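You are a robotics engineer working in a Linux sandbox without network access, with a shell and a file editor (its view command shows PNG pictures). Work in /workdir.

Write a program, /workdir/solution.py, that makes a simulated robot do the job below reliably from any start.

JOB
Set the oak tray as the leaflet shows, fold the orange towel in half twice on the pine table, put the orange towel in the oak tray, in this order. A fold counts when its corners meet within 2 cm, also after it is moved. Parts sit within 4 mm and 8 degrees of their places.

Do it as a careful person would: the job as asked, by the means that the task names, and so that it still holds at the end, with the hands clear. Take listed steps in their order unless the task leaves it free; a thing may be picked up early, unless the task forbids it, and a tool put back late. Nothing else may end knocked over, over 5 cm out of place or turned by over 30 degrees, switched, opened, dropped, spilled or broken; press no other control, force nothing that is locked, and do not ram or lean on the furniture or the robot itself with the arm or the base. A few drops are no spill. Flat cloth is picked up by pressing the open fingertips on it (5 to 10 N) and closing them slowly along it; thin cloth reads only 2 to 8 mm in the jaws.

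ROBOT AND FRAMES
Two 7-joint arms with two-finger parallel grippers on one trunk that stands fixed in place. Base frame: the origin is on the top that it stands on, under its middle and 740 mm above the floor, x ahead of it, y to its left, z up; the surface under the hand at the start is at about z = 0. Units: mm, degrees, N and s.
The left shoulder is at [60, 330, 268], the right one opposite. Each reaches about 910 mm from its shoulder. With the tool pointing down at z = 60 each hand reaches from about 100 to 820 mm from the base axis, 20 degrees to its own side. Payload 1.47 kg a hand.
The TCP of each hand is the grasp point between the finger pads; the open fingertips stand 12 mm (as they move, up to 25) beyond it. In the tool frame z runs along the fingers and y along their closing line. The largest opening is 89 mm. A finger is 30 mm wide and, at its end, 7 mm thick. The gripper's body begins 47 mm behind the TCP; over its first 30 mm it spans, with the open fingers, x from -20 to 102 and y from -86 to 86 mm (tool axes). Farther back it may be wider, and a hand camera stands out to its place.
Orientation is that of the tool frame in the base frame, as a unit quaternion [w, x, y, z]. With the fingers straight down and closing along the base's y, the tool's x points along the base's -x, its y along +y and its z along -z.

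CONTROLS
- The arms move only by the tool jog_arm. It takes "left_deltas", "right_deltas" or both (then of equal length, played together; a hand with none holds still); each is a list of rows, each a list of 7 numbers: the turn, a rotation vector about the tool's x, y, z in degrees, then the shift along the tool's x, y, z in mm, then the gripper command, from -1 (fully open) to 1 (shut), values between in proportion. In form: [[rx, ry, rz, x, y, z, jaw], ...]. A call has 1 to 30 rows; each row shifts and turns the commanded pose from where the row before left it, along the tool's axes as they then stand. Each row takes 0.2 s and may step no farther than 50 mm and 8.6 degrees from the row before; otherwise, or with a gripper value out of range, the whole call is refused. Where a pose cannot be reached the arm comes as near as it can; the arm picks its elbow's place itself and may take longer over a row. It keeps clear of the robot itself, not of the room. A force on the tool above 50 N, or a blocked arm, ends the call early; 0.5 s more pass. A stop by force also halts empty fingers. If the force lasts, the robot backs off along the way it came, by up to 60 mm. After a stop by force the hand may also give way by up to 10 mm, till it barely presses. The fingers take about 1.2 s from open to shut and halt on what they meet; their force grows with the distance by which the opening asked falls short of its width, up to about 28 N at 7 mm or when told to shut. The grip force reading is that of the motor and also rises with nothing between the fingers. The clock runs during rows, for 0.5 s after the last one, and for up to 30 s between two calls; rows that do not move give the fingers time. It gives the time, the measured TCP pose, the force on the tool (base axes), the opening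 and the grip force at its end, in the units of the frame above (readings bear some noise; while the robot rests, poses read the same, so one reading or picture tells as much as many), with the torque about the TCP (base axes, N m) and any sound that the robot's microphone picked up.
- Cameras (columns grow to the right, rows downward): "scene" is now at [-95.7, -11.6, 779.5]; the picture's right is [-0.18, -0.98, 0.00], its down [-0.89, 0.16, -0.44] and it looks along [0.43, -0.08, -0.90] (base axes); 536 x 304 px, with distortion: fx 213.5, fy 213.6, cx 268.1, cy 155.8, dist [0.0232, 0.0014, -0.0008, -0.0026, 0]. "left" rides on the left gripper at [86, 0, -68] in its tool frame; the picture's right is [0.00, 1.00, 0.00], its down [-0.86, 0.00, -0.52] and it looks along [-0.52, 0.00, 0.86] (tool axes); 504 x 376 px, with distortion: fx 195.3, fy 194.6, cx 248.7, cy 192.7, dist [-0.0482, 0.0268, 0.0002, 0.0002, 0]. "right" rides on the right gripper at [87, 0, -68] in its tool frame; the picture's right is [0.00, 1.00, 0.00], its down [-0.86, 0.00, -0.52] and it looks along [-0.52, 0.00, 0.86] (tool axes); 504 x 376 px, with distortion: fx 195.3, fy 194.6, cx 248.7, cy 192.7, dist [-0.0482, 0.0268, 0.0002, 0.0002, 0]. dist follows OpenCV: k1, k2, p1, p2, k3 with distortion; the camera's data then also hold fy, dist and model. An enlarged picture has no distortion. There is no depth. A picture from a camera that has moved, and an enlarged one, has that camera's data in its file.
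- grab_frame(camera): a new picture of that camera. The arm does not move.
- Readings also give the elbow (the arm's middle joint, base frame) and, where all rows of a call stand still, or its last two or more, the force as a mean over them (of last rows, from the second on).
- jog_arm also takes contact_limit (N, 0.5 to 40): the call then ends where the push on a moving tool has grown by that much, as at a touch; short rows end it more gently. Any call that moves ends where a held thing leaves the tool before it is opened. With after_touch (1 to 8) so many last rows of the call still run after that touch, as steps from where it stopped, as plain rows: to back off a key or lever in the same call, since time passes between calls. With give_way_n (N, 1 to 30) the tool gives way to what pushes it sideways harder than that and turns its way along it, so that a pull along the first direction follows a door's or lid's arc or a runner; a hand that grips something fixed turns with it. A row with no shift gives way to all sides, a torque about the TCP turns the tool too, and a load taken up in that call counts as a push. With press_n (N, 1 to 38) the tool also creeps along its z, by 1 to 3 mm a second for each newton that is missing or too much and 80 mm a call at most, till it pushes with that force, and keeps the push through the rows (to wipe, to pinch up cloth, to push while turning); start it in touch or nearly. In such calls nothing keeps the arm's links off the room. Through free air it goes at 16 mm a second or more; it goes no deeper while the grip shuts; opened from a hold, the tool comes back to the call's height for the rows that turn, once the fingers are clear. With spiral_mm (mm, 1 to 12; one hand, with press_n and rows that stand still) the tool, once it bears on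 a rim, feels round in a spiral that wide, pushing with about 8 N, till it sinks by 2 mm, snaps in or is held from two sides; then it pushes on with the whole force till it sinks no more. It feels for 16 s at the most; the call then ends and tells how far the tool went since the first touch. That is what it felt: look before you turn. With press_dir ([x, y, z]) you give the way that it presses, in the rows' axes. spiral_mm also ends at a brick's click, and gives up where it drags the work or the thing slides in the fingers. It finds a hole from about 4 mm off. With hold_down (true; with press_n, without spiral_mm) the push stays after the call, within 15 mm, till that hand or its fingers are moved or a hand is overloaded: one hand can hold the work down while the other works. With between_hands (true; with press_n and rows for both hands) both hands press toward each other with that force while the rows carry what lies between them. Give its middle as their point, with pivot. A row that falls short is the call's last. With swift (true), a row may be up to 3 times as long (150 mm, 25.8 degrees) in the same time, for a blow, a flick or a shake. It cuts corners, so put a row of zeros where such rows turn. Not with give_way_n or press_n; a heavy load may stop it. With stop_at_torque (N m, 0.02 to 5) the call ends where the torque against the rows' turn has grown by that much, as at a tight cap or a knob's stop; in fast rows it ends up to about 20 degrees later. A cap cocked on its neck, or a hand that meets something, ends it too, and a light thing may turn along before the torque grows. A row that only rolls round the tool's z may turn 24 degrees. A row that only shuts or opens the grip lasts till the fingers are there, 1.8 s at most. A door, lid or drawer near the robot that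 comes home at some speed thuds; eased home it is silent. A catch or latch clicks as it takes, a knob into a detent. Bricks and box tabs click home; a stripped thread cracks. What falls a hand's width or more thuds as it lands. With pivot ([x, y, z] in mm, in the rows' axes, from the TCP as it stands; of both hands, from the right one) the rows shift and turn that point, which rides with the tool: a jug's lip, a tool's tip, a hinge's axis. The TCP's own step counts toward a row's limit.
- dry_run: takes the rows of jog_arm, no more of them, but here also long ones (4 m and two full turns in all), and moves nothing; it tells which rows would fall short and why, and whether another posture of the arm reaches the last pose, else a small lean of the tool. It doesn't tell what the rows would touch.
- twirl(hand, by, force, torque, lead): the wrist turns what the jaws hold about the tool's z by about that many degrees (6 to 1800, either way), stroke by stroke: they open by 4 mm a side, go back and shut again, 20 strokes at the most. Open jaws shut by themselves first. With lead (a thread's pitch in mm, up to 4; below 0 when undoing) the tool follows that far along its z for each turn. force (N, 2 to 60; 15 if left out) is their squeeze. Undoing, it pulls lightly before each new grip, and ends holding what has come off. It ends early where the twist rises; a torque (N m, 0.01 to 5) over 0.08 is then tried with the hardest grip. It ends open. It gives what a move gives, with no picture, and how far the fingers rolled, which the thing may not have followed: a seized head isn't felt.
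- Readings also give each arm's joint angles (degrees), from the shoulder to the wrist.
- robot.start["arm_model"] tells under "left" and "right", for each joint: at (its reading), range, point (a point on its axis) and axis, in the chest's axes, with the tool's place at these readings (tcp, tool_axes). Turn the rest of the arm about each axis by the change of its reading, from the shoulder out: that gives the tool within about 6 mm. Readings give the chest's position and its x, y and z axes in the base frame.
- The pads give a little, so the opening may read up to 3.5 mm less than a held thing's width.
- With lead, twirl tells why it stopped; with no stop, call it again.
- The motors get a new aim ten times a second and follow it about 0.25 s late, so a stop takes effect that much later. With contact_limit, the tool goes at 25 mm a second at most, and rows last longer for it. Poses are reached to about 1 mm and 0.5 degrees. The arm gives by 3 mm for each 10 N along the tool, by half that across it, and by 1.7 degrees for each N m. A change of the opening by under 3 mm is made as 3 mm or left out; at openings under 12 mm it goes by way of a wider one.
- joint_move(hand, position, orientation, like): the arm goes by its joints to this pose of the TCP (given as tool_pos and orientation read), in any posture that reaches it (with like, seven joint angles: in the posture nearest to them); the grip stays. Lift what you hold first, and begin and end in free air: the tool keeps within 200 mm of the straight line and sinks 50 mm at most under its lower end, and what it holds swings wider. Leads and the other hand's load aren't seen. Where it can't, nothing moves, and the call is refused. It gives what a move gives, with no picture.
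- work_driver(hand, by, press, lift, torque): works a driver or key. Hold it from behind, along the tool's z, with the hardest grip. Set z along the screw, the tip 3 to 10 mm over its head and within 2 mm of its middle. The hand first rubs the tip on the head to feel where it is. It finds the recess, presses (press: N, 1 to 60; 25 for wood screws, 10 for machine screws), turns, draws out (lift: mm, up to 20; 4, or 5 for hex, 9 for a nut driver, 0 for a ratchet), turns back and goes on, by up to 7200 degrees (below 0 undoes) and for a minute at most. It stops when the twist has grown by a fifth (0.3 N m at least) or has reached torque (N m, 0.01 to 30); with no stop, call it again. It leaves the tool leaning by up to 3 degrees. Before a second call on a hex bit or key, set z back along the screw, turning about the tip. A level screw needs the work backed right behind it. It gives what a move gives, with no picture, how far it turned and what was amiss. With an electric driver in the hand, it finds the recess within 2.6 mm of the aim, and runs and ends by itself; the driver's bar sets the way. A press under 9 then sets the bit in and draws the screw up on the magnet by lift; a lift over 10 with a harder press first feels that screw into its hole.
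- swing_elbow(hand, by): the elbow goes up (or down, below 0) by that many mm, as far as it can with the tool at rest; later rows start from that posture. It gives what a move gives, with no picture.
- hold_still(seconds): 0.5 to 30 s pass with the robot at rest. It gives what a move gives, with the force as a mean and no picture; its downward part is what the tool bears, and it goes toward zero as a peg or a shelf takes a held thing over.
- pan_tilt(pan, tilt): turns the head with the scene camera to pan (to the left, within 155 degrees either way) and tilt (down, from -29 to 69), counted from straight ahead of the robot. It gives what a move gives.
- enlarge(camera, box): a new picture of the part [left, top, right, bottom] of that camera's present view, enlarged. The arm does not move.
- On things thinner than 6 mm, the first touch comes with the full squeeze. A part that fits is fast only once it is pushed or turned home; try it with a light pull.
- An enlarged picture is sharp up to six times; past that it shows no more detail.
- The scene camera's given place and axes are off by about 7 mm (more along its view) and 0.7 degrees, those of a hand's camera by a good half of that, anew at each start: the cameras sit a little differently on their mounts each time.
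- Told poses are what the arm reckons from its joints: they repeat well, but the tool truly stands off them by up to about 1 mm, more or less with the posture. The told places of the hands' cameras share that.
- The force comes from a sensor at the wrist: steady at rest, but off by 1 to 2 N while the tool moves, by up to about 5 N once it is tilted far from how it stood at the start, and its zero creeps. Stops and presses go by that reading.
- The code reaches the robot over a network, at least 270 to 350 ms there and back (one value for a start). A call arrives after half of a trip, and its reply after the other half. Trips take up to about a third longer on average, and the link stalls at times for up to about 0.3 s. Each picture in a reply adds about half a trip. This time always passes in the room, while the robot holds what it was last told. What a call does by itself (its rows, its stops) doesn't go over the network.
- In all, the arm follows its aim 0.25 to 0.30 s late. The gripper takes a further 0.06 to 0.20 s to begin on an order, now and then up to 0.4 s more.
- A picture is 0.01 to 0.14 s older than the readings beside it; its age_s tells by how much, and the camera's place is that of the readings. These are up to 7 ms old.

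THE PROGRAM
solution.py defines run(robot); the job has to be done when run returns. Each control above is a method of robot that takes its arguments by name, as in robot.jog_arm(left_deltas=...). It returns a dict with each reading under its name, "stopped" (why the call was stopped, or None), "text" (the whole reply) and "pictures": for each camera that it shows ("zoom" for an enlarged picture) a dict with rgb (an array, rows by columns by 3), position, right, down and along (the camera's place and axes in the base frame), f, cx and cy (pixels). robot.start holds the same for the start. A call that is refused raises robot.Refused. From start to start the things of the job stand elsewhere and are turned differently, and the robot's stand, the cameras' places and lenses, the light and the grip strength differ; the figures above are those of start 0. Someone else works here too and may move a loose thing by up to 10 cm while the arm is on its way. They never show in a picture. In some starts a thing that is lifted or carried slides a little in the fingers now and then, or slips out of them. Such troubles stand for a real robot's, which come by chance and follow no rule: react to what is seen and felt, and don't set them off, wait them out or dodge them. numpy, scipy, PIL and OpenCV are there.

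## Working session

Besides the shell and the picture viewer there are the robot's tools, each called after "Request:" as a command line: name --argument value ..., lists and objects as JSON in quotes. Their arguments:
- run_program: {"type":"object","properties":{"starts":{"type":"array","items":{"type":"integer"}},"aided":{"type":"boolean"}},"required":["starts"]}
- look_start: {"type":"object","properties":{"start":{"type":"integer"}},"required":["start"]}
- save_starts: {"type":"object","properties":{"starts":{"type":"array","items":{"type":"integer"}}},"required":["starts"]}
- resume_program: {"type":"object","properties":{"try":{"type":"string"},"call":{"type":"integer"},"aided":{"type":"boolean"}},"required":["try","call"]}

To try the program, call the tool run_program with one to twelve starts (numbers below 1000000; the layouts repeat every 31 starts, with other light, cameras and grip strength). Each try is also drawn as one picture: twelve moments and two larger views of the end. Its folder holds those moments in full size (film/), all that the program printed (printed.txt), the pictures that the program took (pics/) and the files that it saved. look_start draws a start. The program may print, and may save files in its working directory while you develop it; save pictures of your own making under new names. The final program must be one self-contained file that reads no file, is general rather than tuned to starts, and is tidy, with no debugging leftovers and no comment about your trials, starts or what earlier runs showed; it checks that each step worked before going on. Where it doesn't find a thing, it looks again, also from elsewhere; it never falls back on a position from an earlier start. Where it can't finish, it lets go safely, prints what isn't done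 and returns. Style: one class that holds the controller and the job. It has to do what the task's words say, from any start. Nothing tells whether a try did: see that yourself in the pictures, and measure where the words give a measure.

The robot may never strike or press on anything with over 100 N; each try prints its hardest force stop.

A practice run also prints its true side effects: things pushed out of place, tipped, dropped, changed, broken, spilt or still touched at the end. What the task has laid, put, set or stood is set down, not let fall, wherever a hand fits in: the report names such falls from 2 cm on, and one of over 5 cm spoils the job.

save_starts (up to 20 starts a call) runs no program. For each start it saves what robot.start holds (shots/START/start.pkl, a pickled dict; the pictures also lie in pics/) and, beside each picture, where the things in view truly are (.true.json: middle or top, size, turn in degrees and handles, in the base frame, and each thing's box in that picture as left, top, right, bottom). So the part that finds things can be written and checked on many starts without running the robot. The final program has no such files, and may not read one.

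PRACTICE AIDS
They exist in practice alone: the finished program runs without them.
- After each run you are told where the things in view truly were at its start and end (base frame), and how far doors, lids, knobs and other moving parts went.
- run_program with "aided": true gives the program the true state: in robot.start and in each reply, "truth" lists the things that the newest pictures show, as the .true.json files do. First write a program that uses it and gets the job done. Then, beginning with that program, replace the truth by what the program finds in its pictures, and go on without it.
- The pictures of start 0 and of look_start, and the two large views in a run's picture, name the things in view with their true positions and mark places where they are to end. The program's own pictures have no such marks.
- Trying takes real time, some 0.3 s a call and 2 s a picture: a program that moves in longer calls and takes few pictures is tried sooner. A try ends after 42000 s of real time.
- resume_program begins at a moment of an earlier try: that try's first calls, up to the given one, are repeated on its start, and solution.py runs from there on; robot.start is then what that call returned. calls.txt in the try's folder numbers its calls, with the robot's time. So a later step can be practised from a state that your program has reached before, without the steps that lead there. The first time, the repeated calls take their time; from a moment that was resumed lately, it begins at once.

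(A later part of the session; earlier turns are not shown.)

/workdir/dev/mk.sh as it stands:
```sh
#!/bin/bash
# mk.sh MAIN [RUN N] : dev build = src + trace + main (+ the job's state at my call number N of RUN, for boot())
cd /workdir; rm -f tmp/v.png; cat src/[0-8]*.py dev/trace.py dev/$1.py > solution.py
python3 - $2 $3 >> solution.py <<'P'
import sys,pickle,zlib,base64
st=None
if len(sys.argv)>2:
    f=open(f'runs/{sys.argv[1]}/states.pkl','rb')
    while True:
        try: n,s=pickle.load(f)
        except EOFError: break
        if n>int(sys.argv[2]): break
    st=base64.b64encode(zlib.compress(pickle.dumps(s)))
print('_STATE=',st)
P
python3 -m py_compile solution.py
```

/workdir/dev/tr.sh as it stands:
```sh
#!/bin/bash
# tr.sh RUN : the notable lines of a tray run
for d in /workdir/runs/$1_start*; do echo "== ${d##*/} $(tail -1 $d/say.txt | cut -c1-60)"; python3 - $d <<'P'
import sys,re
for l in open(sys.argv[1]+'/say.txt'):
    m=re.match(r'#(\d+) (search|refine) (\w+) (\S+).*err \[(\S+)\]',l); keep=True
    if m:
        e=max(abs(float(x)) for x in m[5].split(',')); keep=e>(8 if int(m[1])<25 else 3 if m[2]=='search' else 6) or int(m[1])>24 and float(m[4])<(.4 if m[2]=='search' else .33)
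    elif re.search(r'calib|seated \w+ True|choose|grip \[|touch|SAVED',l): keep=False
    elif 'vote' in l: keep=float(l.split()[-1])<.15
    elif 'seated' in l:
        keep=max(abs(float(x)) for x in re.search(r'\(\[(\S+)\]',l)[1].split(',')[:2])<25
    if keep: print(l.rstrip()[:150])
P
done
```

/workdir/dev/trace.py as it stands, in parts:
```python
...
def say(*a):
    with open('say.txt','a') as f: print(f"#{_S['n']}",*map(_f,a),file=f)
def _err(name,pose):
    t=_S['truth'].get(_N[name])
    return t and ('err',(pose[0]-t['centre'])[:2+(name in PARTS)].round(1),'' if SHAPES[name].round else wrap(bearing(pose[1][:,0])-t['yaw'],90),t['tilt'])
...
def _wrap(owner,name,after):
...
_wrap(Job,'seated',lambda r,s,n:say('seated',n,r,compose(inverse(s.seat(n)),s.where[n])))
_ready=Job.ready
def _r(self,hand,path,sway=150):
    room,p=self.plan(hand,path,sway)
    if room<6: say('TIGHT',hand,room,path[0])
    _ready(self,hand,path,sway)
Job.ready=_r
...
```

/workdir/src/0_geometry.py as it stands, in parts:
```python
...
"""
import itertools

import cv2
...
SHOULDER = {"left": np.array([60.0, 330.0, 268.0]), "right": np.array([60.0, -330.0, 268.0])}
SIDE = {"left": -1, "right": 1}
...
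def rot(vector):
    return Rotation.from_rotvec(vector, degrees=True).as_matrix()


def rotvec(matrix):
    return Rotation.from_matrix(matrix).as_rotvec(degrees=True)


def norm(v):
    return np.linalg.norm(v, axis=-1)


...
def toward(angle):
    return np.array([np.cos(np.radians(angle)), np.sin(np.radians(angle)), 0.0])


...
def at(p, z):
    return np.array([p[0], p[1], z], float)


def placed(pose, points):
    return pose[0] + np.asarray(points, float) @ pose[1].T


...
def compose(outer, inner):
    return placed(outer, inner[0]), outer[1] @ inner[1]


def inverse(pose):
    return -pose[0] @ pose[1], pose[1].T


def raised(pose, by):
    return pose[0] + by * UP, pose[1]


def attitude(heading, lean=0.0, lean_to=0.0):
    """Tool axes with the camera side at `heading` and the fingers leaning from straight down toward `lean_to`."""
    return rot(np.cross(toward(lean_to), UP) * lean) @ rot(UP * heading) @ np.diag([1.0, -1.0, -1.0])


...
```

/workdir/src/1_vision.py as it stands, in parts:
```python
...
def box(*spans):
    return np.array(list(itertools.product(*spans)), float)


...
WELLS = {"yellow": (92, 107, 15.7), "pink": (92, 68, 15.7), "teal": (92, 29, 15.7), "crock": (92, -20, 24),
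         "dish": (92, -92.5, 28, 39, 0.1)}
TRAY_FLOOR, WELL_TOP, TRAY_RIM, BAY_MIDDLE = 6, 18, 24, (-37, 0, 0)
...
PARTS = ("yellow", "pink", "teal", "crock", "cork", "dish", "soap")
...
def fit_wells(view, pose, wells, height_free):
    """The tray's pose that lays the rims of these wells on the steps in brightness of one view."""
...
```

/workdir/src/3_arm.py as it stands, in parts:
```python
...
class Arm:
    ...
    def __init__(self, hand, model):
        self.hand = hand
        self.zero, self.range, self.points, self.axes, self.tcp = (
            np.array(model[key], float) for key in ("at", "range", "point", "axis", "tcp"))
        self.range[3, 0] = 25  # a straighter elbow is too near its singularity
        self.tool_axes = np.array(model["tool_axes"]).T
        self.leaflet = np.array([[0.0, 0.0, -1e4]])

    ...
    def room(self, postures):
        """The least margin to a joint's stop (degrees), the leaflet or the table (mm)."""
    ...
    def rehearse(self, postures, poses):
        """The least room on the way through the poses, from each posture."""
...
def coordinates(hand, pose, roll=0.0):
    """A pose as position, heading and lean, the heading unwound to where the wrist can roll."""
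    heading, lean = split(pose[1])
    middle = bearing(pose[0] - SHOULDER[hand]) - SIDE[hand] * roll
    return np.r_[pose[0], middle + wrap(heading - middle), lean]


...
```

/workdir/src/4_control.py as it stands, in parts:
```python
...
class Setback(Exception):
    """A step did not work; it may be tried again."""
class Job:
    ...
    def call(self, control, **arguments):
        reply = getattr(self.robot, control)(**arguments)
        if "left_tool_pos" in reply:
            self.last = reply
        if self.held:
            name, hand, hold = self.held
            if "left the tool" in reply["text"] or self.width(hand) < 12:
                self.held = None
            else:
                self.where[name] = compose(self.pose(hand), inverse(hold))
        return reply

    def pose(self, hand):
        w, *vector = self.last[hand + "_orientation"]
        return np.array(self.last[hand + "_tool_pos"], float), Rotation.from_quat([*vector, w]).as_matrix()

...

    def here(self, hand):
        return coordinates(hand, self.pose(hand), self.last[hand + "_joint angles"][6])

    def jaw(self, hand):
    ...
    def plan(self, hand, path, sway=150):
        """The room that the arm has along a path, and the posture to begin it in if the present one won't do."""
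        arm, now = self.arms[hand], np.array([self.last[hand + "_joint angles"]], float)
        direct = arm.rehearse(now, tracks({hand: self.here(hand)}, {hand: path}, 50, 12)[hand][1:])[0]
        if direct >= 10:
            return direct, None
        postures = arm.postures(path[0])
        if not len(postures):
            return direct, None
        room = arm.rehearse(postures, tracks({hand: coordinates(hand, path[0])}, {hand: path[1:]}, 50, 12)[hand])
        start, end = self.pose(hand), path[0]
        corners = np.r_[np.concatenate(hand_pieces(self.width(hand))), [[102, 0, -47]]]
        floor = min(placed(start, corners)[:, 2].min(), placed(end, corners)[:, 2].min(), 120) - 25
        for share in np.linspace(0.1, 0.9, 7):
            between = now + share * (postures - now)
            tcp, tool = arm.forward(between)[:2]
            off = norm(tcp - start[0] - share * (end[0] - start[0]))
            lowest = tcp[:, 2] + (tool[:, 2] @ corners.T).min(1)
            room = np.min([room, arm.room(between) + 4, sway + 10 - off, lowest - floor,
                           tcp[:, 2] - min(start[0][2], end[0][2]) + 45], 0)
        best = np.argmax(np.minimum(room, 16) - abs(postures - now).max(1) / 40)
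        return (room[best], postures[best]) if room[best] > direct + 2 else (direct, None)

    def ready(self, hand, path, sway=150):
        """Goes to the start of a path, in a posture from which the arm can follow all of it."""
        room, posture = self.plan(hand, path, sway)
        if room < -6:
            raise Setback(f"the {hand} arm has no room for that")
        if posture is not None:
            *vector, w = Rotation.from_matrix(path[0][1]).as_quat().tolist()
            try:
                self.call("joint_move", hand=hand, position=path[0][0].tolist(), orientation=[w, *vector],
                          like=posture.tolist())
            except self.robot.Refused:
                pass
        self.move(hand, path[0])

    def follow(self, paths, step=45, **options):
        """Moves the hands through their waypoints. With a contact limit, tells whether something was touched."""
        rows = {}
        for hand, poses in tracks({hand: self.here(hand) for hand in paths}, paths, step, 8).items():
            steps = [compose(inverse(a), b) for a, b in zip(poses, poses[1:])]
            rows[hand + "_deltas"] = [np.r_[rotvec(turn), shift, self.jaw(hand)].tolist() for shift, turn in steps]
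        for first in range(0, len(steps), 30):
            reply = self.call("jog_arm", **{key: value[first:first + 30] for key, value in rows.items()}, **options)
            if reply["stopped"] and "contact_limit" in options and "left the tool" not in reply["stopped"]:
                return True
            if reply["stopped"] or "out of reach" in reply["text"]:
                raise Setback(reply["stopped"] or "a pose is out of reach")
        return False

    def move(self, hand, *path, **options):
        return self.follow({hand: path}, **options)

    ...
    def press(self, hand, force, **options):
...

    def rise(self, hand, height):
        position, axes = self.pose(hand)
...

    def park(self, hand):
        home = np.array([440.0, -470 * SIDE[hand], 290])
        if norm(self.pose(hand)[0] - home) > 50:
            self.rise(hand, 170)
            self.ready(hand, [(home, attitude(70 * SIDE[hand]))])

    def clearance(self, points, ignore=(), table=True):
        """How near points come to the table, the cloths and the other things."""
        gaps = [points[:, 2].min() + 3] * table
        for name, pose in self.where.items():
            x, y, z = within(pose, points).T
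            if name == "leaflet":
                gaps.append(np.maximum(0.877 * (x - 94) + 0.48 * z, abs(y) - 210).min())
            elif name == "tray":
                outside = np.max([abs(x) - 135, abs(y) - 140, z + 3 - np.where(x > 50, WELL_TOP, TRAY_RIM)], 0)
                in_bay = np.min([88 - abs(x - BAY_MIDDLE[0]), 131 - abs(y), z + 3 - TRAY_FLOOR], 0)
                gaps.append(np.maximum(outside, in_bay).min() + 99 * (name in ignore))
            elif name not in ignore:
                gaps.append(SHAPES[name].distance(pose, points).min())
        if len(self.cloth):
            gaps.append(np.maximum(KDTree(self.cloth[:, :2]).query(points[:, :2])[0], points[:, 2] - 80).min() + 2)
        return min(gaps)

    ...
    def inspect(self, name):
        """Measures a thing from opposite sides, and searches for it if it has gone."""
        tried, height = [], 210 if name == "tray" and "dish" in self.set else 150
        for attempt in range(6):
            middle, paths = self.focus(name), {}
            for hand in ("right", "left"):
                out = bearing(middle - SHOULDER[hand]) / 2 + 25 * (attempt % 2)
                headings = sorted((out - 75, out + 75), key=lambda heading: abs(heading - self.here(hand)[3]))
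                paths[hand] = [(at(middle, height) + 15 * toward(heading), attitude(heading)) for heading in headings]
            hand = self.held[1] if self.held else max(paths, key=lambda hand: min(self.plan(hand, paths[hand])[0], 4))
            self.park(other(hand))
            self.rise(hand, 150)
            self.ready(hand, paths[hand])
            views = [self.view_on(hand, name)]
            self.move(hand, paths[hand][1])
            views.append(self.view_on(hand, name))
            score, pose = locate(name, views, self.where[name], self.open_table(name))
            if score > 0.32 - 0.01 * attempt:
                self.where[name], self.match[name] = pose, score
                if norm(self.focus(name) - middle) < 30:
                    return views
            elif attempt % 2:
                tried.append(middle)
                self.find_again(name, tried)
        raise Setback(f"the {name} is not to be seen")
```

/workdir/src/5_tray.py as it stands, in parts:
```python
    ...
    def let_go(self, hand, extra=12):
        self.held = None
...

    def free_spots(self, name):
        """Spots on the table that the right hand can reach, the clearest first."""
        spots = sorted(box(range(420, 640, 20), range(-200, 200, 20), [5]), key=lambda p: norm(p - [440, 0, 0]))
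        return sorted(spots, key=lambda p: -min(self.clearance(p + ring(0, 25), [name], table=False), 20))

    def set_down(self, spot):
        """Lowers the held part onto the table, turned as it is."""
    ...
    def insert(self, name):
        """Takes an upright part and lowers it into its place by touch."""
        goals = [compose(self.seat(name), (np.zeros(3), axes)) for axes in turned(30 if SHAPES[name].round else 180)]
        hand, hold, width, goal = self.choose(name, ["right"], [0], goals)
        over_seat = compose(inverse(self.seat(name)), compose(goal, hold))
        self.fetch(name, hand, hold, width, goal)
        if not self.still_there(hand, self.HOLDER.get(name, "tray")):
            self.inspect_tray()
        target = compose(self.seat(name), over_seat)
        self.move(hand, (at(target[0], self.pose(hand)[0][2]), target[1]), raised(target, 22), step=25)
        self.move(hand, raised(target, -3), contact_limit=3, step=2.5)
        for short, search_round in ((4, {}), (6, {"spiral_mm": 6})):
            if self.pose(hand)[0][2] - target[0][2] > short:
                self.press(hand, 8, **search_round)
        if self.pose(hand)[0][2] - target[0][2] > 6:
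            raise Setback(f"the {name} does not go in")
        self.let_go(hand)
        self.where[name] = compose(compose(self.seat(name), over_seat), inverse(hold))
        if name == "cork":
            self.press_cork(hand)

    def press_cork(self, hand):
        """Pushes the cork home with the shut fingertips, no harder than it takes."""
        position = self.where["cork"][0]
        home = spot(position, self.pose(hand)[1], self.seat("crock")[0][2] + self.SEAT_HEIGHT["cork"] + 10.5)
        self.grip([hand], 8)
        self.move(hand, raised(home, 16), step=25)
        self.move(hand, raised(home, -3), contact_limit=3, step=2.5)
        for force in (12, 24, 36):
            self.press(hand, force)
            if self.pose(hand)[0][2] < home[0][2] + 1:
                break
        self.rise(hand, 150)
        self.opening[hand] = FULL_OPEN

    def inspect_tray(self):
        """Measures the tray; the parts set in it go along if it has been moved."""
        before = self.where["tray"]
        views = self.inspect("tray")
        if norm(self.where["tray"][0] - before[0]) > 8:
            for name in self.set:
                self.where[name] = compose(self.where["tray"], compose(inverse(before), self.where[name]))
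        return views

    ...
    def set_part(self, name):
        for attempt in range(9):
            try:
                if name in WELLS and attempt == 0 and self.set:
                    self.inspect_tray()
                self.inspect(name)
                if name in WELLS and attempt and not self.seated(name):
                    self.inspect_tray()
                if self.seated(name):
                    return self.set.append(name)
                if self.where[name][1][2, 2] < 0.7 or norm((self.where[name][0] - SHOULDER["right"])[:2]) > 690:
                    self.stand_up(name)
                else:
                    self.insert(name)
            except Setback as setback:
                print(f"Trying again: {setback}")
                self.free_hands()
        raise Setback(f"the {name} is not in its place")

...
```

```bash
cd /workdir && python3 - <<'P'
import re
def sub(f,a,b):
    s=open(f).read(); assert s.count(a)==1,(f,a,s.count(a)); open(f,'w').write(s.replace(a,b))
sub('src/3_arm.py','''        self.range[3, 0] = 25  # a straighter elbow is too near its singularity
''','''        self.range[[3, 5], 0] = 25, 3  # a straighter elbow or wrist is too near its singularity
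''')
f='src/4_control.py'
sub(f,'''        room, posture = self.plan(hand, path, sway)
        if room < -6:
''','''        room, posture = self.plan(hand, path, sway)
        if room < least:
''')
sub(f,'def ready(self, hand, path, sway=150):','def ready(self, hand, path, sway=150, least=-6):')
sub(f,'''        arm, now = self.arms[hand], np.array([self.last[hand + "_joint angles"]], float)
''','''        arm, now = self.arms[hand], self.joints(hand)
''')
sub(f,'''    def here(self, hand):
        return coordinates(hand, self.pose(hand), self.last[hand + "_joint angles"][6])
''','''    def joints(self, hand):
        return np.array([self.last[hand + "_joint angles"]], float)

    def here(self, hand):
        return coordinates(hand, self.pose(hand), self.joints(hand)[0, 6])
''')
sub(f,'''            steps = [compose(inverse(a), b) for a, b in zip(poses, poses[1:])]
''','''            arm, now = self.arms[hand], self.joints(hand)
            if arm.rehearse(now, poses)[0] < min(-12, arm.room(now)[0] - 5):
                raise Setback(f"the {hand} arm would run out of room")
            steps = [compose(inverse(a), b) for a, b in zip(poses, poses[1:])]
''')
sub(f,'''            self.rise(hand, 170)
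            self.ready(hand, [(home, attitude(70 * SIDE[hand]))])
''','''            self.rise(hand, 170)
            if self.plan(hand, [home])[0] < 4:
                self.rise(hand, 260)
            self.ready(hand, [home], sway=200, least=-12)
''')
sub(f,'''        home = np.array([440.0, -470 * SIDE[hand], 290])
        if norm(self.pose(hand)[0] - home) > 50:
''','''        home = np.array([440.0, -470 * SIDE[hand], 290]), attitude(70 * SIDE[hand])
        if norm(self.pose(hand)[0] - home[0]) > 50:
''')
sub(f,'np.where(x > 50, WELL_TOP','np.where(x > 53, WELL_TOP')
f='src/5_tray.py'
sub(f,'''        spots = sorted(box(range(420, 640, 20), range(-200, 200, 20), [5]), key=lambda p: norm(p - [440, 0, 0]))
''','''        spots = [p for p in box(range(420, 640, 20), range(-200, 240, 20), [5]) if norm((p - SHOULDER["right"])[:2]) < 660]
        spots.sort(key=lambda p: norm(p - [440, np.clip(self.where[name][0][1], 0, 160), 0]))
''')
sub(f,'''        self.rise(hand, 150)
        self.move(hand, (at(target[0], 150), target[1]), raised(target, 25), step=30)
        self.move(hand, raised(target, -6), contact_limit=3, step=3)
''','''        if norm((self.pose(hand)[0] - target[0])[:2]) > 20:
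            self.rise(hand, 150)
            self.ready(hand, [(at(target[0], 150), target[1]), target])
        self.move(hand, raised(target, 25), step=30)
        self.move(hand, raised(target, -6), contact_limit=3, step=3)
''')
sub(f,'''        self.move(hand, raised(target, -3), contact_limit=3, step=2.5)
        for short, search_round in ((4, {}), (6, {"spiral_mm": 6})):
            if self.pose(hand)[0][2] - target[0][2] > short:
                self.press(hand, 8, **search_round)
        if self.pose(hand)[0][2] - target[0][2] > 6:
            raise Setback(f"the {name} does not go in")
        self.let_go(hand)
''','''        if not self.feel_in(hand, target):
            raise Setback(f"the {name} does not go in")
        self.let_go(hand)
''')
sub(f,'''    def press_cork(self, hand):
''','''    def feel_in(self, hand, target):
        """Lowers the held part by touch, and tries spots round about while it lands on a rim."""
        for radius, angle in [(0, 0), *itertools.product((3, 6), range(0, 360, 60))]:
            aim = target[0] + radius * toward(angle + 10 * radius), target[1]
            if radius:
                lifted = raised(self.pose(hand), 6)
                self.move(hand, lifted, (at(aim[0], lifted[0][2]), aim[1]), step=4)
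            self.move(hand, raised(aim, -3), contact_limit=3, step=2.5)
            if self.pose(hand)[0][2] - target[0][2] > 4:
                self.press(hand, 8)
            if self.pose(hand)[0][2] - target[0][2] <= 6:
                return True
        return False

    def press_cork(self, hand):
''')
sub(f,'''        """Measures the tray; the parts set in it go along if it has been moved."""
        before = self.where["tray"]
        views = self.inspect("tray")
''','''        """Measures the tray, finely by its empty wells. The parts set in it go along if it has been moved."""
        before = self.where["tray"]
        views = self.inspect("tray")
        level = at(self.where["tray"][0], 0), self.where["tray"][1]
        wells = [well for name, well in WELLS.items() if name not in self.set]
        first, second = (fit_wells(view, level, wells, False) if wells else level for view in views)
        self.where["tray"] = (first[0] + second[0]) / 2, rot(rotvec(second[1] @ first[1].T) / 2) @ first[1]
''')
sub(f,'''        self.inspect_tray()
        # The tray lies on the table, so the height at which it is seen is an error of the camera's mount.
        self.mount["right"][:3] += self.where["tray"][0][2] * self.lens["right"].pose[1][2]
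        self.where["tray"][0][2] = 0
''','''        self.level_camera()
''')
sub(f,'''    def inspect_tray(self):
''','''    def level_camera(self):
        """The tray lies on the table, so the height at which it is seen is an error of the right camera's mount."""
        views = self.inspect("tray")
        seen = np.array([placed(fit_wells(view, self.where["tray"], WELLS.values(), True), at(WELLS["teal"], 0))
                         for view in views])
        errors = seen - at(seen.mean(0), 0)
        self.mount["right"][:3] -= np.mean([error @ view.told[1] for error, view in zip(errors, views)], 0)

    def inspect_tray(self):
''')
sub(f,'if name in WELLS and attempt == 0 and self.set:','if name in WELLS and attempt == 0:')
sub(f,'''        if self.held:
            self.set_down(self.free_spots(self.held[0])[0])
''','''        for free in self.free_spots(self.held[0])[:40:5] if self.held else ():
            with contextlib.suppress(Setback):
                if self.held:
                    self.set_down(free)
''')
sub('src/0_geometry.py','import itertools\n','import contextlib\nimport itertools\n')
sub('src/4_control.py','''            for hand in ("right", "left"):
                out =''','''            for hand in ("right", "left")[:1 + (name in PARTS)]:
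                out =''')
sub('dev/trace.py','''def _r(self,hand,path,sway=150):''','''def _r(self,hand,path,sway=150,**k):''')
sub('dev/trace.py','_ready(self,hand,path,sway)','_ready(self,hand,path,sway,**k)')
sub('dev/trace.py',"_ready=Job.ready","""_wrap(Job,'inspect_tray',lambda r,s:say('tray',s.where['tray'],*(_err('tray',s.where['tray']) or ())))
_ready=Job.ready""")
P
grep -n "def set_down" -A14 src/5_tray.py; dev/mk.sh m_tray
```

```text
97:    def set_down(self, spot):
98-        """Lowers the held part onto the table, turned as it is."""
99-        name, hand, hold = self.held
100-        axes = self.where[name][1]
101-        target = compose((at(spot, SHAPES[name].rest_height(axes)), axes), hold)
102-        if norm((self.pose(hand)[0] - target[0])[:2]) > 20:
103-            self.rise(hand, 150)
104-            self.ready(hand, [(at(target[0], 150), target[1]), target])
105-        self.move(hand, raised(target, 25), step=30)
106-        self.move(hand, raised(target, -6), contact_limit=3, step=3)
107-        self.let_go(hand, 20)
108-
109-    def stand_up(self, name):
110-        """Stands a part upright on a free spot of the table, where the right hand can take it."""
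111-        height = SHAPES[name].rest_height(np.eye(3))
```

Request:
run_program --starts '[5,19,3,12,6,9,11,23]' --aided true

```text
start 5: the program ran to its end; ended at 739 s after 352 calls; force stops 0; side effects: none; picture: runs/038_start5/film.png
truly, at the start (base frame, mm): oak tray middle [569.0, -144.0, 12.0], turned 89.0 degrees; teal miniature middle [431.0, 93.0, 14.0], turned -89.0 degrees; pink miniature middle [380.0, 156.0, 44.0], turned 86.0 degrees; yellow miniature middle [340.0, 47.0, 44.0], turned -149.0 degrees; stoneware crock middle [345.0, -30.0, 31.0], turned 90.0 degrees; wide cork middle [373.0, -104.0, 19.0], turned 78.0 degrees; china dish middle [344.0, -228.0, 20.0], turned 90.0 degrees; olive soap tablet middle [345.0, -164.0, 19.0], turned 90.0 degrees; orange towel middle [573.0, 240.0, 20.0], its own corners [[547.0, 307.0, 3.0], [467.0, 192.0, 15.0], [664.0, 199.0, 3.0], [645.0, 289.0, 10.0]], 30% lying open; pine table top [340.0, -10.0, 0.0], turned -90.0 degrees; oak tray top [568.0, -182.0, 6.0], turned 89.0 degrees; toiletries board middle [345.0, -50.0, 4.0], turned 90.0 degrees; oak tray leaflet middle [163.0, -8.0, 133.0], turned 89.0 degrees
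truly, at the end (base frame, mm): oak tray middle [571.0, -144.0, 12.0], turned 89.0 degrees; teal miniature middle [544.0, -53.0, 42.0], turned 127.0 degrees; pink miniature middle [505.0, -52.0, 42.0], turned 85.0 degrees; yellow miniature middle [466.0, -52.0, 42.0], turned -146.0 degrees; stoneware crock middle [593.0, -53.0, 29.0], turned 123.0 degrees; wide cork middle [593.0, -53.0, 55.0], turned 106.0 degrees; china dish middle [664.0, -55.0, 18.0], turned -91.0 degrees; olive soap tablet middle [664.0, -54.0, 31.0], turned 89.0 degrees; orange towel middle [573.0, 240.0, 20.0], its own corners [[547.0, 307.0, 3.0], [467.0, 192.0, 15.0], [664.0, 199.0, 3.0], [645.0, 289.0, 10.0]], 30% lying open; pine table top [340.0, -10.0, 0.0], turned -90.0 degrees; oak tray top [571.0, -182.0, 6.0], turned 89.0 degrees; yellow t-shirt middle [606.0, -441.0, 31.0], its own corners (two of the hem, then the upper outer ends) [[574.0, -453.0, 9.0], [600.0, -460.0, 1.0], [664.0, -528.0, 1.0], [579.0, -342.0, 2.0]], the middle of its top edge [650.0, -425.0, 2.0], 22% lying open
Trying again: the yellow does not go in
Trying again: stopped in row 5 (right hand): the held thing left the tool; the commanded pose is now the measured one
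Trying again: stopped in row 5 (right hand): the held thing left the tool; the commanded pose is now the measured one

start 19: the program ran to its end; ended at 284 s after 121 calls; force stops 0; side effects: none; picture: runs/038_start19/film.png
truly, at the start (base frame, mm): oak tray middle [577.0, -134.0, 12.0], turned 91.0 degrees; teal miniature middle [345.0, 91.0, 44.0], turned 90.0 degrees; pink miniature middle [341.0, 215.0, 14.0], turned 0.0 degrees; yellow miniature middle [334.0, 14.0, 44.0], turned 7.0 degrees; stoneware crock middle [409.0, 62.0, 27.0], turned -56.0 degrees; wide cork middle [356.0, -57.0, 19.0], turned 180.0 degrees; china dish middle [330.0, -257.0, 20.0], turned -45.0 degrees; olive soap tablet middle [369.0, -162.0, 19.0], turned 63.0 degrees; orange towel middle [612.0, 189.0, 21.0], its own corners [[627.0, 255.0, 3.0], [500.0, 185.0, 15.0], [678.0, 117.0, 3.0], [625.0, 259.0, 59.0]], 29% lying open; pine table top [340.0, -10.0, 0.0], turned -90.0 degrees; oak tray top [578.0, -172.0, 6.0], turned 91.0 degrees; toiletries board middle [345.0, -50.0, 4.0], turned 90.0 degrees; oak tray leaflet middle [178.0, 40.0, 133.0], turned 87.0 degrees; yellow t-shirt middle [606.0, -442.0, 31.0], its own corners (two of the hem, then the upper outer ends) [[574.0, -453.0, 9.0], [600.0, -460.0, 1.0], [664.0, -528.0, 1.0], [579.0, -342.0, 2.0]], the middle of its top edge [649.0, -425.0, 2.0], 22% lying open
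truly, at the end (base frame, mm): oak tray middle [577.0, -134.0, 12.0], turned 91.0 degrees; teal miniature middle [345.0, 91.0, 44.0], turned 90.0 degrees; pink miniature middle [440.0, 160.0, 36.0], turned -144.0 degrees; yellow miniature middle [470.0, -46.0, 42.0], turned -81.0 degrees; stoneware crock middle [433.0, 122.0, 23.0], turned 98.0 degrees; wide cork middle [356.0, -57.0, 19.0], turned 180.0 degrees; china dish middle [330.0, -257.0, 20.0], turned -45.0 degrees; olive soap tablet middle [369.0, -162.0, 19.0], turned 63.0 degrees; orange towel middle [612.0, 189.0, 21.0], its own corners [[627.0, 255.0, 3.0], [500.0, 185.0, 15.0], [678.0, 117.0, 3.0], [625.0, 259.0, 59.0]], 29% lying open; pine table top [340.0, -10.0, 0.0], turned -90.0 degrees; oak tray top [578.0, -172.0, 6.0], turned 91.0 degrees; toiletries board middle [345.0, -50.0, 4.0], turned 90.0 degrees; oak tray leaflet middle [178.0, 40.0, 133.0], turned 87.0 degrees
Trying again: the fingers met something on the way to the pink
Trying again: the fingers met something on the way to the pink

start 3: the program ran to its end; ended at 488 s after 227 calls; force stops 0; side effects: none; picture: runs/038_start3/film.png
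truly, at the start (base frame, mm): oak tray middle [600.0, -250.0, 12.0], turned 178.0 degrees; teal miniature middle [421.0, -13.0, 14.0], turned 93.0 degrees; pink miniature middle [358.0, 105.0, 14.0], turned 180.0 degrees; yellow miniature middle [406.0, -213.0, 36.0], turned -175.0 degrees; stoneware crock middle [409.0, -133.0, 23.0], turned -157.0 degrees; wide cork middle [332.0, -201.0, 19.0], turned 90.0 degrees; china dish middle [297.0, -367.0, 20.0], turned 155.0 degrees; olive soap tablet middle [314.0, -276.0, 19.0], turned 174.0 degrees; orange towel middle [543.0, 156.0, 21.0], its own corners [[518.0, 219.0, 3.0], [449.0, 92.0, 15.0], [634.0, 127.0, 3.0], [510.0, 214.0, 58.0]], 30% lying open; pine table top [340.0, -110.0, 0.0], turned -90.0 degrees; oak tray top [638.0, -251.0, 6.0], turned 178.0 degrees; toiletries board middle [332.0, -151.0, 4.0], turned 90.0 degrees; oak tray leaflet middle [172.0, -55.0, 133.0], turned 90.0 degrees; yellow t-shirt middle [606.0, -541.0, 31.0], its own corners (two of the hem, then the upper outer ends) [[574.0, -553.0, 9.0], [600.0, -560.0, 1.0], [664.0, -628.0, 1.0], [579.0, -442.0, 2.0]], the middle of its top edge [650.0, -525.0, 2.0], 22% lying open
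truly, at the end (base frame, mm): oak tray middle [600.0, -250.0, 12.0], turned 178.0 degrees; teal miniature middle [510.0, -275.0, 42.0], turned 153.0 degrees; pink miniature middle [507.0, -314.0, 42.0], turned -167.0 degrees; yellow miniature middle [507.0, -353.0, 42.0], turned -177.0 degrees; stoneware crock middle [512.0, -226.0, 29.0], turned -129.0 degrees; wide cork middle [512.0, -226.0, 54.0], turned 118.0 degrees; china dish middle [514.0, -154.0, 18.0], turned 178.0 degrees; olive soap tablet middle [314.0, -276.0, 19.0], turned 174.0 degrees; orange towel middle [543.0, 156.0, 21.0], its own corners [[518.0, 219.0, 3.0], [449.0, 92.0, 15.0], [634.0, 127.0, 3.0], [510.0, 214.0, 58.0]], 30% lying open; pine table top [340.0, -110.0, 0.0], turned -90.0 degrees; oak tray top [638.0, -251.0, 6.0], turned 178.0 degrees; toiletries board middle [332.0, -151.0, 4.0], turned 90.0 degrees; oak tray leaflet middle [172.0, -55.0, 133.0], turned 90.0 degrees; yellow t-shirt middle [606.0, -541.0, 31.0], its own corners (two of the hem, then the upper outer ends) [[574.0, -553.0, 9.0], [600.0, -560.0, 1.0], [664.0, -628.0, 1.0], [579.0, -442.0, 2.0]], the middle of its top edge [650.0, -525.0, 2.0], 22% lying open
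Trying again: the right arm would run out of room
Trying again: the right arm would run out of room

start 12: the program ran to its end; ended at 280 s after 122 calls; force stops 0; side effects: none; picture: runs/038_start12/film.png
truly, at the start (base frame, mm): oak tray middle [573.0, -149.0, 12.0], turned 89.0 degrees; teal miniature middle [437.0, 41.0, 14.0], turned 88.0 degrees; pink miniature middle [372.0, 213.0, 14.0], turned -1.0 degrees; yellow miniature middle [345.0, 35.0, 44.0], turned 90.0 degrees; stoneware crock middle [345.0, -30.0, 31.0], turned 90.0 degrees; wide cork middle [418.0, 107.0, 11.0], turned -75.0 degrees; china dish middle [311.0, -276.0, 19.0], turned -45.0 degrees; olive soap tablet middle [312.0, -110.0, 19.0], turned -143.0 degrees; orange towel middle [633.0, 265.0, 23.0], its own corners [[617.0, 337.0, 3.0], [528.0, 230.0, 15.0], [718.0, 216.0, 3.0], [637.0, 337.0, 79.0]], 29% lying open; pine table top [340.0, -10.0, 0.0], turned -90.0 degrees; oak tray top [572.0, -187.0, 6.0], turned 89.0 degrees; toiletries board middle [345.0, -50.0, 4.0], turned 90.0 degrees; oak tray leaflet middle [168.0, 2.0, 133.0], turned 90.0 degrees
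truly, at the end (base frame, mm): oak tray middle [573.0, -149.0, 12.0], turned 89.0 degrees; teal miniature middle [500.0, 41.0, 36.0], turned 26.0 degrees; pink miniature middle [507.0, -58.0, 42.0], turned 6.0 degrees; yellow miniature middle [466.0, -57.0, 42.0], turned 89.0 degrees; stoneware crock middle [345.0, -30.0, 31.0], turned 90.0 degrees; wide cork middle [418.0, 107.0, 11.0], turned -75.0 degrees; olive soap tablet middle [312.0, -110.0, 19.0], turned -143.0 degrees; orange towel middle [633.0, 265.0, 23.0], its own corners [[617.0, 337.0, 3.0], [528.0, 230.0, 15.0], [718.0, 216.0, 3.0], [637.0, 337.0, 79.0]], 29% lying open; oak tray top [572.0, -187.0, 6.0], turned 89.0 degrees; toiletries board middle [345.0, -50.0, 4.0], turned 90.0 degrees; oak tray leaflet middle [168.0, 2.0, 133.0], turned 90.0 degrees
Trying again: the right arm would run out of room

start 6: the program ran to its end; ended at 110 s after 47 calls; force stops 0; side effects: none; picture: runs/038_start6/film.png
truly, at the start (base frame, mm): oak tray middle [581.0, -158.0, 12.0], turned 90.0 degrees; teal miniature middle [386.0, -84.0, 44.0], turned 13.0 degrees; pink miniature middle [353.0, 164.0, 44.0], turned -154.0 degrees; yellow miniature middle [424.0, 103.0, 14.0], turned -90.0 degrees; stoneware crock middle [325.0, -97.0, 31.0], turned 73.0 degrees; wide cork middle [414.0, 23.0, 11.0], turned 141.0 degrees; china dish middle [325.0, -250.0, 20.0], turned 88.0 degrees; olive soap tablet middle [345.0, -164.0, 19.0], turned 90.0 degrees; orange towel middle [595.0, 190.0, 22.0], its own corners [[589.0, 261.0, 3.0], [490.0, 159.0, 14.0], [680.0, 138.0, 3.0], [594.0, 264.0, 66.0]], 27% lying open; pine table top [340.0, -10.0, 0.0], turned -90.0 degrees;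 oak tray top [581.0, -196.0, 6.0], turned 90.0 degrees; toiletries board middle [345.0, -50.0, 4.0], turned 90.0 degrees; oak tray leaflet middle [180.0, 36.0, 133.0], turned 89.0 degrees
truly, at the end (base frame, mm): oak tray middle [581.0, -158.0, 12.0], turned 90.0 degrees; pink miniature middle [353.0, 164.0, 44.0], turned -153.0 degrees; yellow miniature middle [521.0, 40.0, 36.0], turned -9.0 degrees; stoneware crock middle [325.0, -97.0, 31.0], turned 73.0 degrees; wide cork middle [414.0, 23.0, 11.0], turned 141.0 degrees; orange towel middle [595.0, 190.0, 22.0], its own corners [[589.0, 261.0, 3.0], [490.0, 159.0, 14.0], [680.0, 138.0, 3.0], [594.0, 264.0, 66.0]], 27% lying open; pine table top [340.0, -10.0, 0.0], turned -90.0 degrees; oak tray top [581.0, -196.0, 6.0], turned 90.0 degrees; toiletries board middle [345.0, -50.0, 4.0], turned 90.0 degrees; oak tray leaflet middle [180.0, 36.0, 133.0], turned 89.0 degrees
Trying again: the right arm would run out of room

start 9: the program ran to its end; ended at 572 s after 290 calls; force stops 0; side effects: none; picture: runs/038_start9/film.png
truly, at the start (base frame, mm): oak tray middle [572.0, -242.0, 12.0], turned 175.0 degrees; teal miniature middle [415.0, -22.0, 36.0], turned -101.0 degrees; pink miniature middle [424.0, 47.0, 14.0], turned 90.0 degrees; yellow miniature middle [345.0, -65.0, 44.0], turned 90.0 degrees; stoneware crock middle [368.0, -125.0, 31.0], turned -74.0 degrees; wide cork middle [345.0, -200.0, 19.0], turned 90.0 degrees; china dish middle [340.0, -356.0, 20.0], turned 39.0 degrees; olive soap tablet middle [345.0, -264.0, 19.0], turned 90.0 degrees; orange towel middle [613.0, 88.0, 20.0], its own corners [[613.0, 159.0, 3.0], [501.0, 68.0, 14.0], [685.0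, 27.0, 3.0], [683.0, 134.0, 27.0]], 30% lying open; pine table top [340.0, -110.0, 0.0], turned -90.0 degrees; oak tray top [610.0, -245.0, 6.0], turned 175.0 degrees; toiletries board middle [345.0, -150.0, 4.0], turned 90.0 degrees; oak tray leaflet middle [175.0, -29.0, 133.0], turned 91.0 degrees
truly, at the end (base frame, mm): oak tray middle [575.0, -241.0, 12.0], turned 175.0 degrees; teal miniature middle [482.0, -262.0, 42.0], turned -48.0 degrees; pink miniature middle [480.0, -301.0, 42.0], turned -171.0 degrees; yellow miniature middle [477.0, -340.0, 42.0], turned 87.0 degrees; stoneware crock middle [486.0, -213.0, 29.0], turned -48.0 degrees; wide cork middle [487.0, -213.0, 55.0], turned 115.0 degrees; china dish middle [492.0, -141.0, 18.0], turned -5.0 degrees; olive soap tablet middle [492.0, -140.0, 31.0], turned 175.0 degrees; orange towel middle [613.0, 88.0, 20.0], its own corners [[613.0, 159.0, 3.0], [501.0, 68.0, 14.0], [685.0, 27.0, 3.0], [683.0, 134.0, 27.0]], 30% lying open; pine table top [340.0, -110.0, 0.0], turned -90.0 degrees; oak tray top [613.0, -244.0, 6.0], turned 175.0 degrees; yellow t-shirt middle [606.0, -542.0, 31.0], its own corners (two of the hem, then the upper outer ends) [[574.0, -553.0, 9.0], [600.0, -560.0, 1.0], [664.0, -628.0, 1.0], [579.0, -442.0, 2.0]], the middle of its top edge [649.0, -525.0, 2.0], 22% lying open; toiletries board middle [344.0, -150.0, 4.0], turned 90.0 degrees
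Trying again: the yellow does not go in

start 11: the program ran to its end; ended at 538 s after 254 calls; force stops 0; side effects: none; picture: runs/038_start11/film.png
truly, at the start (base frame, mm): oak tray middle [563.0, -187.0, 12.0], turned 91.0 degrees; teal miniature middle [337.0, -70.0, 44.0], turned 97.0 degrees; pink miniature middle [345.0, 97.0, 44.0], turned 90.0 degrees; yellow miniature middle [417.0, 2.0, 36.0], turned 177.0 degrees; stoneware crock middle [411.0, 72.0, 27.0], turned -19.0 degrees; wide cork middle [345.0, -150.0, 19.0], turned 90.0 degrees; china dish middle [345.0, -287.0, 20.0], turned 90.0 degrees; olive soap tablet middle [345.0, -214.0, 19.0], turned 90.0 degrees; orange towel middle [585.0, 240.0, 19.0], its own corners [[557.0, 307.0, 3.0], [478.0, 189.0, 15.0], [685.0, 191.0, 3.0], [642.0, 313.0, 3.0]], 32% lying open; pine table top [340.0, -60.0, 0.0], turned -90.0 degrees; oak tray top [564.0, -225.0, 6.0], turned 91.0 degrees; toiletries board middle [345.0, -100.0, 4.0], turned 90.0 degrees; oak tray leaflet middle [175.0, -21.0, 133.0], turned 90.0 degrees
truly, at the end (base frame, mm): oak tray middle [561.0, -184.0, 12.0], turned 91.0 degrees; teal miniature middle [531.0, -94.0, 42.0], turned 98.0 degrees; pink miniature middle [491.0, -95.0, 42.0], turned 91.0 degrees; yellow miniature middle [452.0, -94.0, 42.0], turned 171.0 degrees; stoneware crock middle [581.0, -94.0, 29.0], turned -18.0 degrees; wide cork middle [582.0, -94.0, 55.0], turned 91.0 degrees; china dish middle [651.0, -92.0, 18.0], turned 90.0 degrees; olive soap tablet middle [650.0, -92.0, 31.0], turned 91.0 degrees; orange towel middle [585.0, 240.0, 19.0], its own corners [[557.0, 307.0, 3.0], [478.0, 189.0, 15.0], [685.0,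 191.0, 3.0], [642.0, 313.0, 3.0]], 32% lying open; pine table top [340.0, -60.0, 0.0], turned -90.0 degrees; oak tray top [561.0, -222.0, 6.0], turned 91.0 degrees; yellow t-shirt middle [606.0, -491.0, 31.0], its own corners (two of the hem, then the upper outer ends) [[574.0, -503.0, 9.0], [600.0, -510.0, 1.0], [664.0, -578.0, 1.0], [579.0, -392.0, 2.0]], the middle of its top edge [650.0, -475.0, 2.0], 22% lying open

start 23: the program ran to its end; ended at 553 s after 246 calls; force stops 0; side effects: none; picture: runs/038_start23/film.png
truly, at the start (base frame, mm): oak tray middle [565.0, -260.0, 12.0], turned -83.0 degrees; teal miniature middle [345.0, -9.0, 44.0], turned 90.0 degrees; pink miniature middle [379.0, 106.0, 14.0], turned 0.0 degrees; yellow miniature middle [416.0, -1.0, 36.0], turned -17.0 degrees; stoneware crock middle [340.0, -79.0, 31.0], turned -19.0 degrees; wide cork middle [367.0, -153.0, 19.0], turned -141.0 degrees; china dish middle [345.0, -337.0, 20.0], turned 90.0 degrees; olive soap tablet middle [345.0, -264.0, 19.0], turned 90.0 degrees; orange towel middle [560.0, 182.0, 22.0], its own corners [[553.0, 257.0, 3.0], [450.0, 162.0, 11.0], [655.0, 112.0, 3.0], [543.0, 253.0, 63.0]], 29% lying open; pine table top [340.0, -110.0, 0.0], turned -90.0 degrees; oak tray top [561.0, -222.0, 6.0], turned -83.0 degrees; oak tray leaflet middle [177.0, -3.0, 133.0], turned 89.0 degrees; toiletries board middle [345.0, -150.0, 4.0], turned 90.0 degrees
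truly, at the end (base frame, mm): oak tray middle [565.0, -260.0, 12.0], turned -83.0 degrees; teal miniature middle [604.0, -346.0, 42.0], turned 98.0 degrees; pink miniature middle [644.0, -340.0, 42.0], turned -140.0 degrees; yellow miniature middle [683.0, -336.0, 42.0], turned -10.0 degrees; stoneware crock middle [557.0, -351.0, 29.0], turned -12.0 degrees; wide cork middle [558.0, -351.0, 55.0], turned -133.0 degrees; china dish middle [485.0, -361.0, 18.0], turned 96.0 degrees; olive soap tablet middle [485.0, -361.0, 31.0], turned 96.0 degrees; orange towel middle [560.0, 182.0, 22.0], its own corners [[553.0, 257.0, 3.0], [450.0, 162.0, 11.0], [655.0, 112.0, 3.0], [543.0, 253.0, 63.0]], 29% lying open; pine table top [340.0, -110.0, 0.0], turned -90.0 degrees; oak tray top [561.0, -222.0, 6.0], turned -83.0 degrees; yellow t-shirt middle [606.0, -542.0, 31.0], its own corners (two of the hem, then the upper outer ends) [[574.0, -553.0, 9.0], [600.0, -560.0, 1.0], [664.0, -628.0, 1.0], [579.0, -442.0, 2.0]], the middle of its top edge [649.0, -525.0, 2.0], 22% lying open; toiletries board middle [345.0, -150.0, 4.0], turned 90.0 degrees
Trying again: the soap has moved
```

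```bash
cd /workdir && sed -i "s/calib|seated/calib|^#\\\\d+ tray|seated/" dev/tr.sh && dev/tr.sh 038 | cut -c1-140; grep -h " tray (" runs/038_*/say.txt | sed 's/.*err//' | tr '\n' ';' | cut -c1-1500
```

```text
== 038_start11 #254 SAVED tray
#52 search yellow .47 ([456,-100,49] y1 t0) err [-.50,.40,7.1]  0
#52 seated yellow False ([-.20,-.89,7.1] y-90 t0)
#56 seated yellow False ([-.22,-1.0,7.1] y-90 t0)
#58 refine yellow .45 [.48,-.08,.00] .00 err [.00,.30,7.1]  0
#60 refine yellow .46 [-.44,-.23,.00] .00 err [-.90,.20,7.1]  0
#97 seated yellow False ([5.4,3.2,2.8] y-90 t0)
#248 search soap .51 ([651,-93,35] y91 t0) err [.50,-1.2,4.1] -.07 0
#252 search tray .39 ([559,-184,-.71] y91 t0) err [-2.2,-.40] -.29 0
== 038_start12 #122 DEV STOP
#115 SETBACK the right arm would run out of room
#116 TIGHT right -37 ([443,40,150] y0 t115)
#116 SETBACK the right arm has no room for that
#116 TIGHT right -.19 ([483,40,150] y0 t115)
#121 SETBACK the right arm would run out of room
#122 SETBACK the right arm would run out of room
#122 DEV STOP
== 038_start19 #121 DEV STOP
#91 SETBACK the fingers met something on the way to the pink
#106 SETBACK the fingers met something on the way to the pink
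#121 SETBACK the fingers met something on the way to the pink
#121 DEV STOP
== 038_start23 #246 SAVED tray
#24 search dish .21 ([354,-326,20.4] y2 t0) err [9.3,11.5,.40] 1.7 0
#29 search tray .39 ([564,-258,.91] y-83 t0) err [-.90,2.5] -.00 0
#33 search tray .39 ([564,-258,-.10] y-83 t0) err [-.90,1.9] -.00 0
#53 search yellow .48 ([682,-335,45] y7 t0) err [-.60,1.5,3.2]  0
#74 TIGHT right -.29 ([440,-470,290] y70 t180)
#86 TIGHT right 5.9 ([440,80,160] y116 t180)
#154 search cork .32 ([366,-152,20.6] y0 t0) err [-1.1,.60,1.6]  0
#158 search cork .33 ([366,-152,20.4] y0 t0) err [-1.0,.50,1.4]  0
#182 search cork .36 ([557,-350,55] y7 t0) err [-.90,.70,.30]  0
#214 refine soap .10 [1.5,-7.5,.00] .00 err [3.7,65,1.0] 3.5 0
#214 SETBACK the soap has moved
== 038_start3 #227 DEV STOP
#227 SETBACK the right arm would run out of room
#227 SETBACK the right arm would run out of room
#227 SETBACK the right arm would run out of room
#227 DEV STOP
== 038_start5 #352 SAVED tray
#83 SETBACK the yellow does not go in
#202 TEXT jog_arm [stopped in row 5 (right hand): the held thing left the tool; the commanded pose is now the measured one]
#202 SETBACK stopped in row 5 (right hand): the held thing left the tool; the commanded pose is now the measured one
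#219 TEXT jog_arm [stopped in row 5 (right hand): the held thing left the tool; the commanded pose is now the measured one]
#219 SETBACK stopped in row 5 (right hand): the held thing left the tool; the commanded pose is now the measured one
#320 TIGHT right 2.9 ([671,-68,150] y-63 t180)
== 038_start6 
#46 SETBACK the right arm would run out of room
#47 SETBACK the right arm would run out of room
#47 CRASH (hand, (position - 45 * axes[:, 2], axes), (at(position - 45 * axes[:, 2], 160), axes), step=25)
    ~~~~~~~~~^^^^^^^^^^^^^^^^^^^^^^^^^^^^^^^^^^^^^^^^^^^^^^^^^^^^^^^^^^^^^^^^^^^^^^^^^^^^^^^^^^^^^^^^^^^^^^^^
  File "solution.py", line 668, in move
    return self.follow({hand: path}, **options)
           ~~~~~~~~~~~^^^^^^^^^^^^^^^^^^^^^^^^^
  File "solution.py", line 656, in follow
    raise Setback(f"the {hand} arm would run out of room")
<run_path>.Setback: the right arm would run out of room

== 038_start9 #290 SAVED tray
#84 SETBACK the yellow does not go in
 [.10,-2.6] -.05 0; [.00,-2.6] -.05 0; [-.30,-2.1] -.48 0; [-.20,-2.2] -.45 0; [-.70,-1.9] -.51 0; [-.60,-2.0] -.44 0; [-1.0,-1.5] -.58 0; [-2.2,-.40] -.29 0; [-.20,-1.2] .18 0; [-.40,-1.1] .19 0; [-.40,-1.1] .13 0; [-.50,-1.1] .16 0; [.90,-1.7] .05 0; [.80,-1.5] .07 0; [.90,-1.6] .08 0; [.70,-1.6] .07 0; [.80,-1.5] .04 0; [-1.0,2.8] .02 0; [-.60,2.9] .04 0; [-.90,2.8] .05 0; [-.80,2.9] .04 0; [-.70,2.8] .03 0; [.20,2.6] -.10 0; [-.50,.90] .31 0; [1.9,-.40] -.08 0; [2.0,-.40] -.01 0; [2.1,-.20] -.09 0; [1.9,-.40] -.03 0; [2.0,-.50] -.07 0; [1.8,-.90] -.17 0; [1.7,-.90] -.15 0; [-.10,-.70] -.28 0; [-.00,-1.1] -.08 0; [.00,-1.0] -.11 0; [-.10,-.90] -.11 0; [-.00,-.80] -.10 0; [-.30,-.70] -.17 0; [-.60,-1.0] -.15 0; [-.40,-.90] -.18 0; [-.40,-1.2] .09 0; [.20,-.20] .48 0; [.10,-2.1] -.48 0; [1.2,.70] -.23 0; [.90,1.1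] .43 0; [.80,1.0] .42 0; [.80,1.0] .44 0; [.70,.00] .38 0; [.60,-.30] .30 0; [.30,-.50] .12 0; [-.30,.60] .43 0;
```

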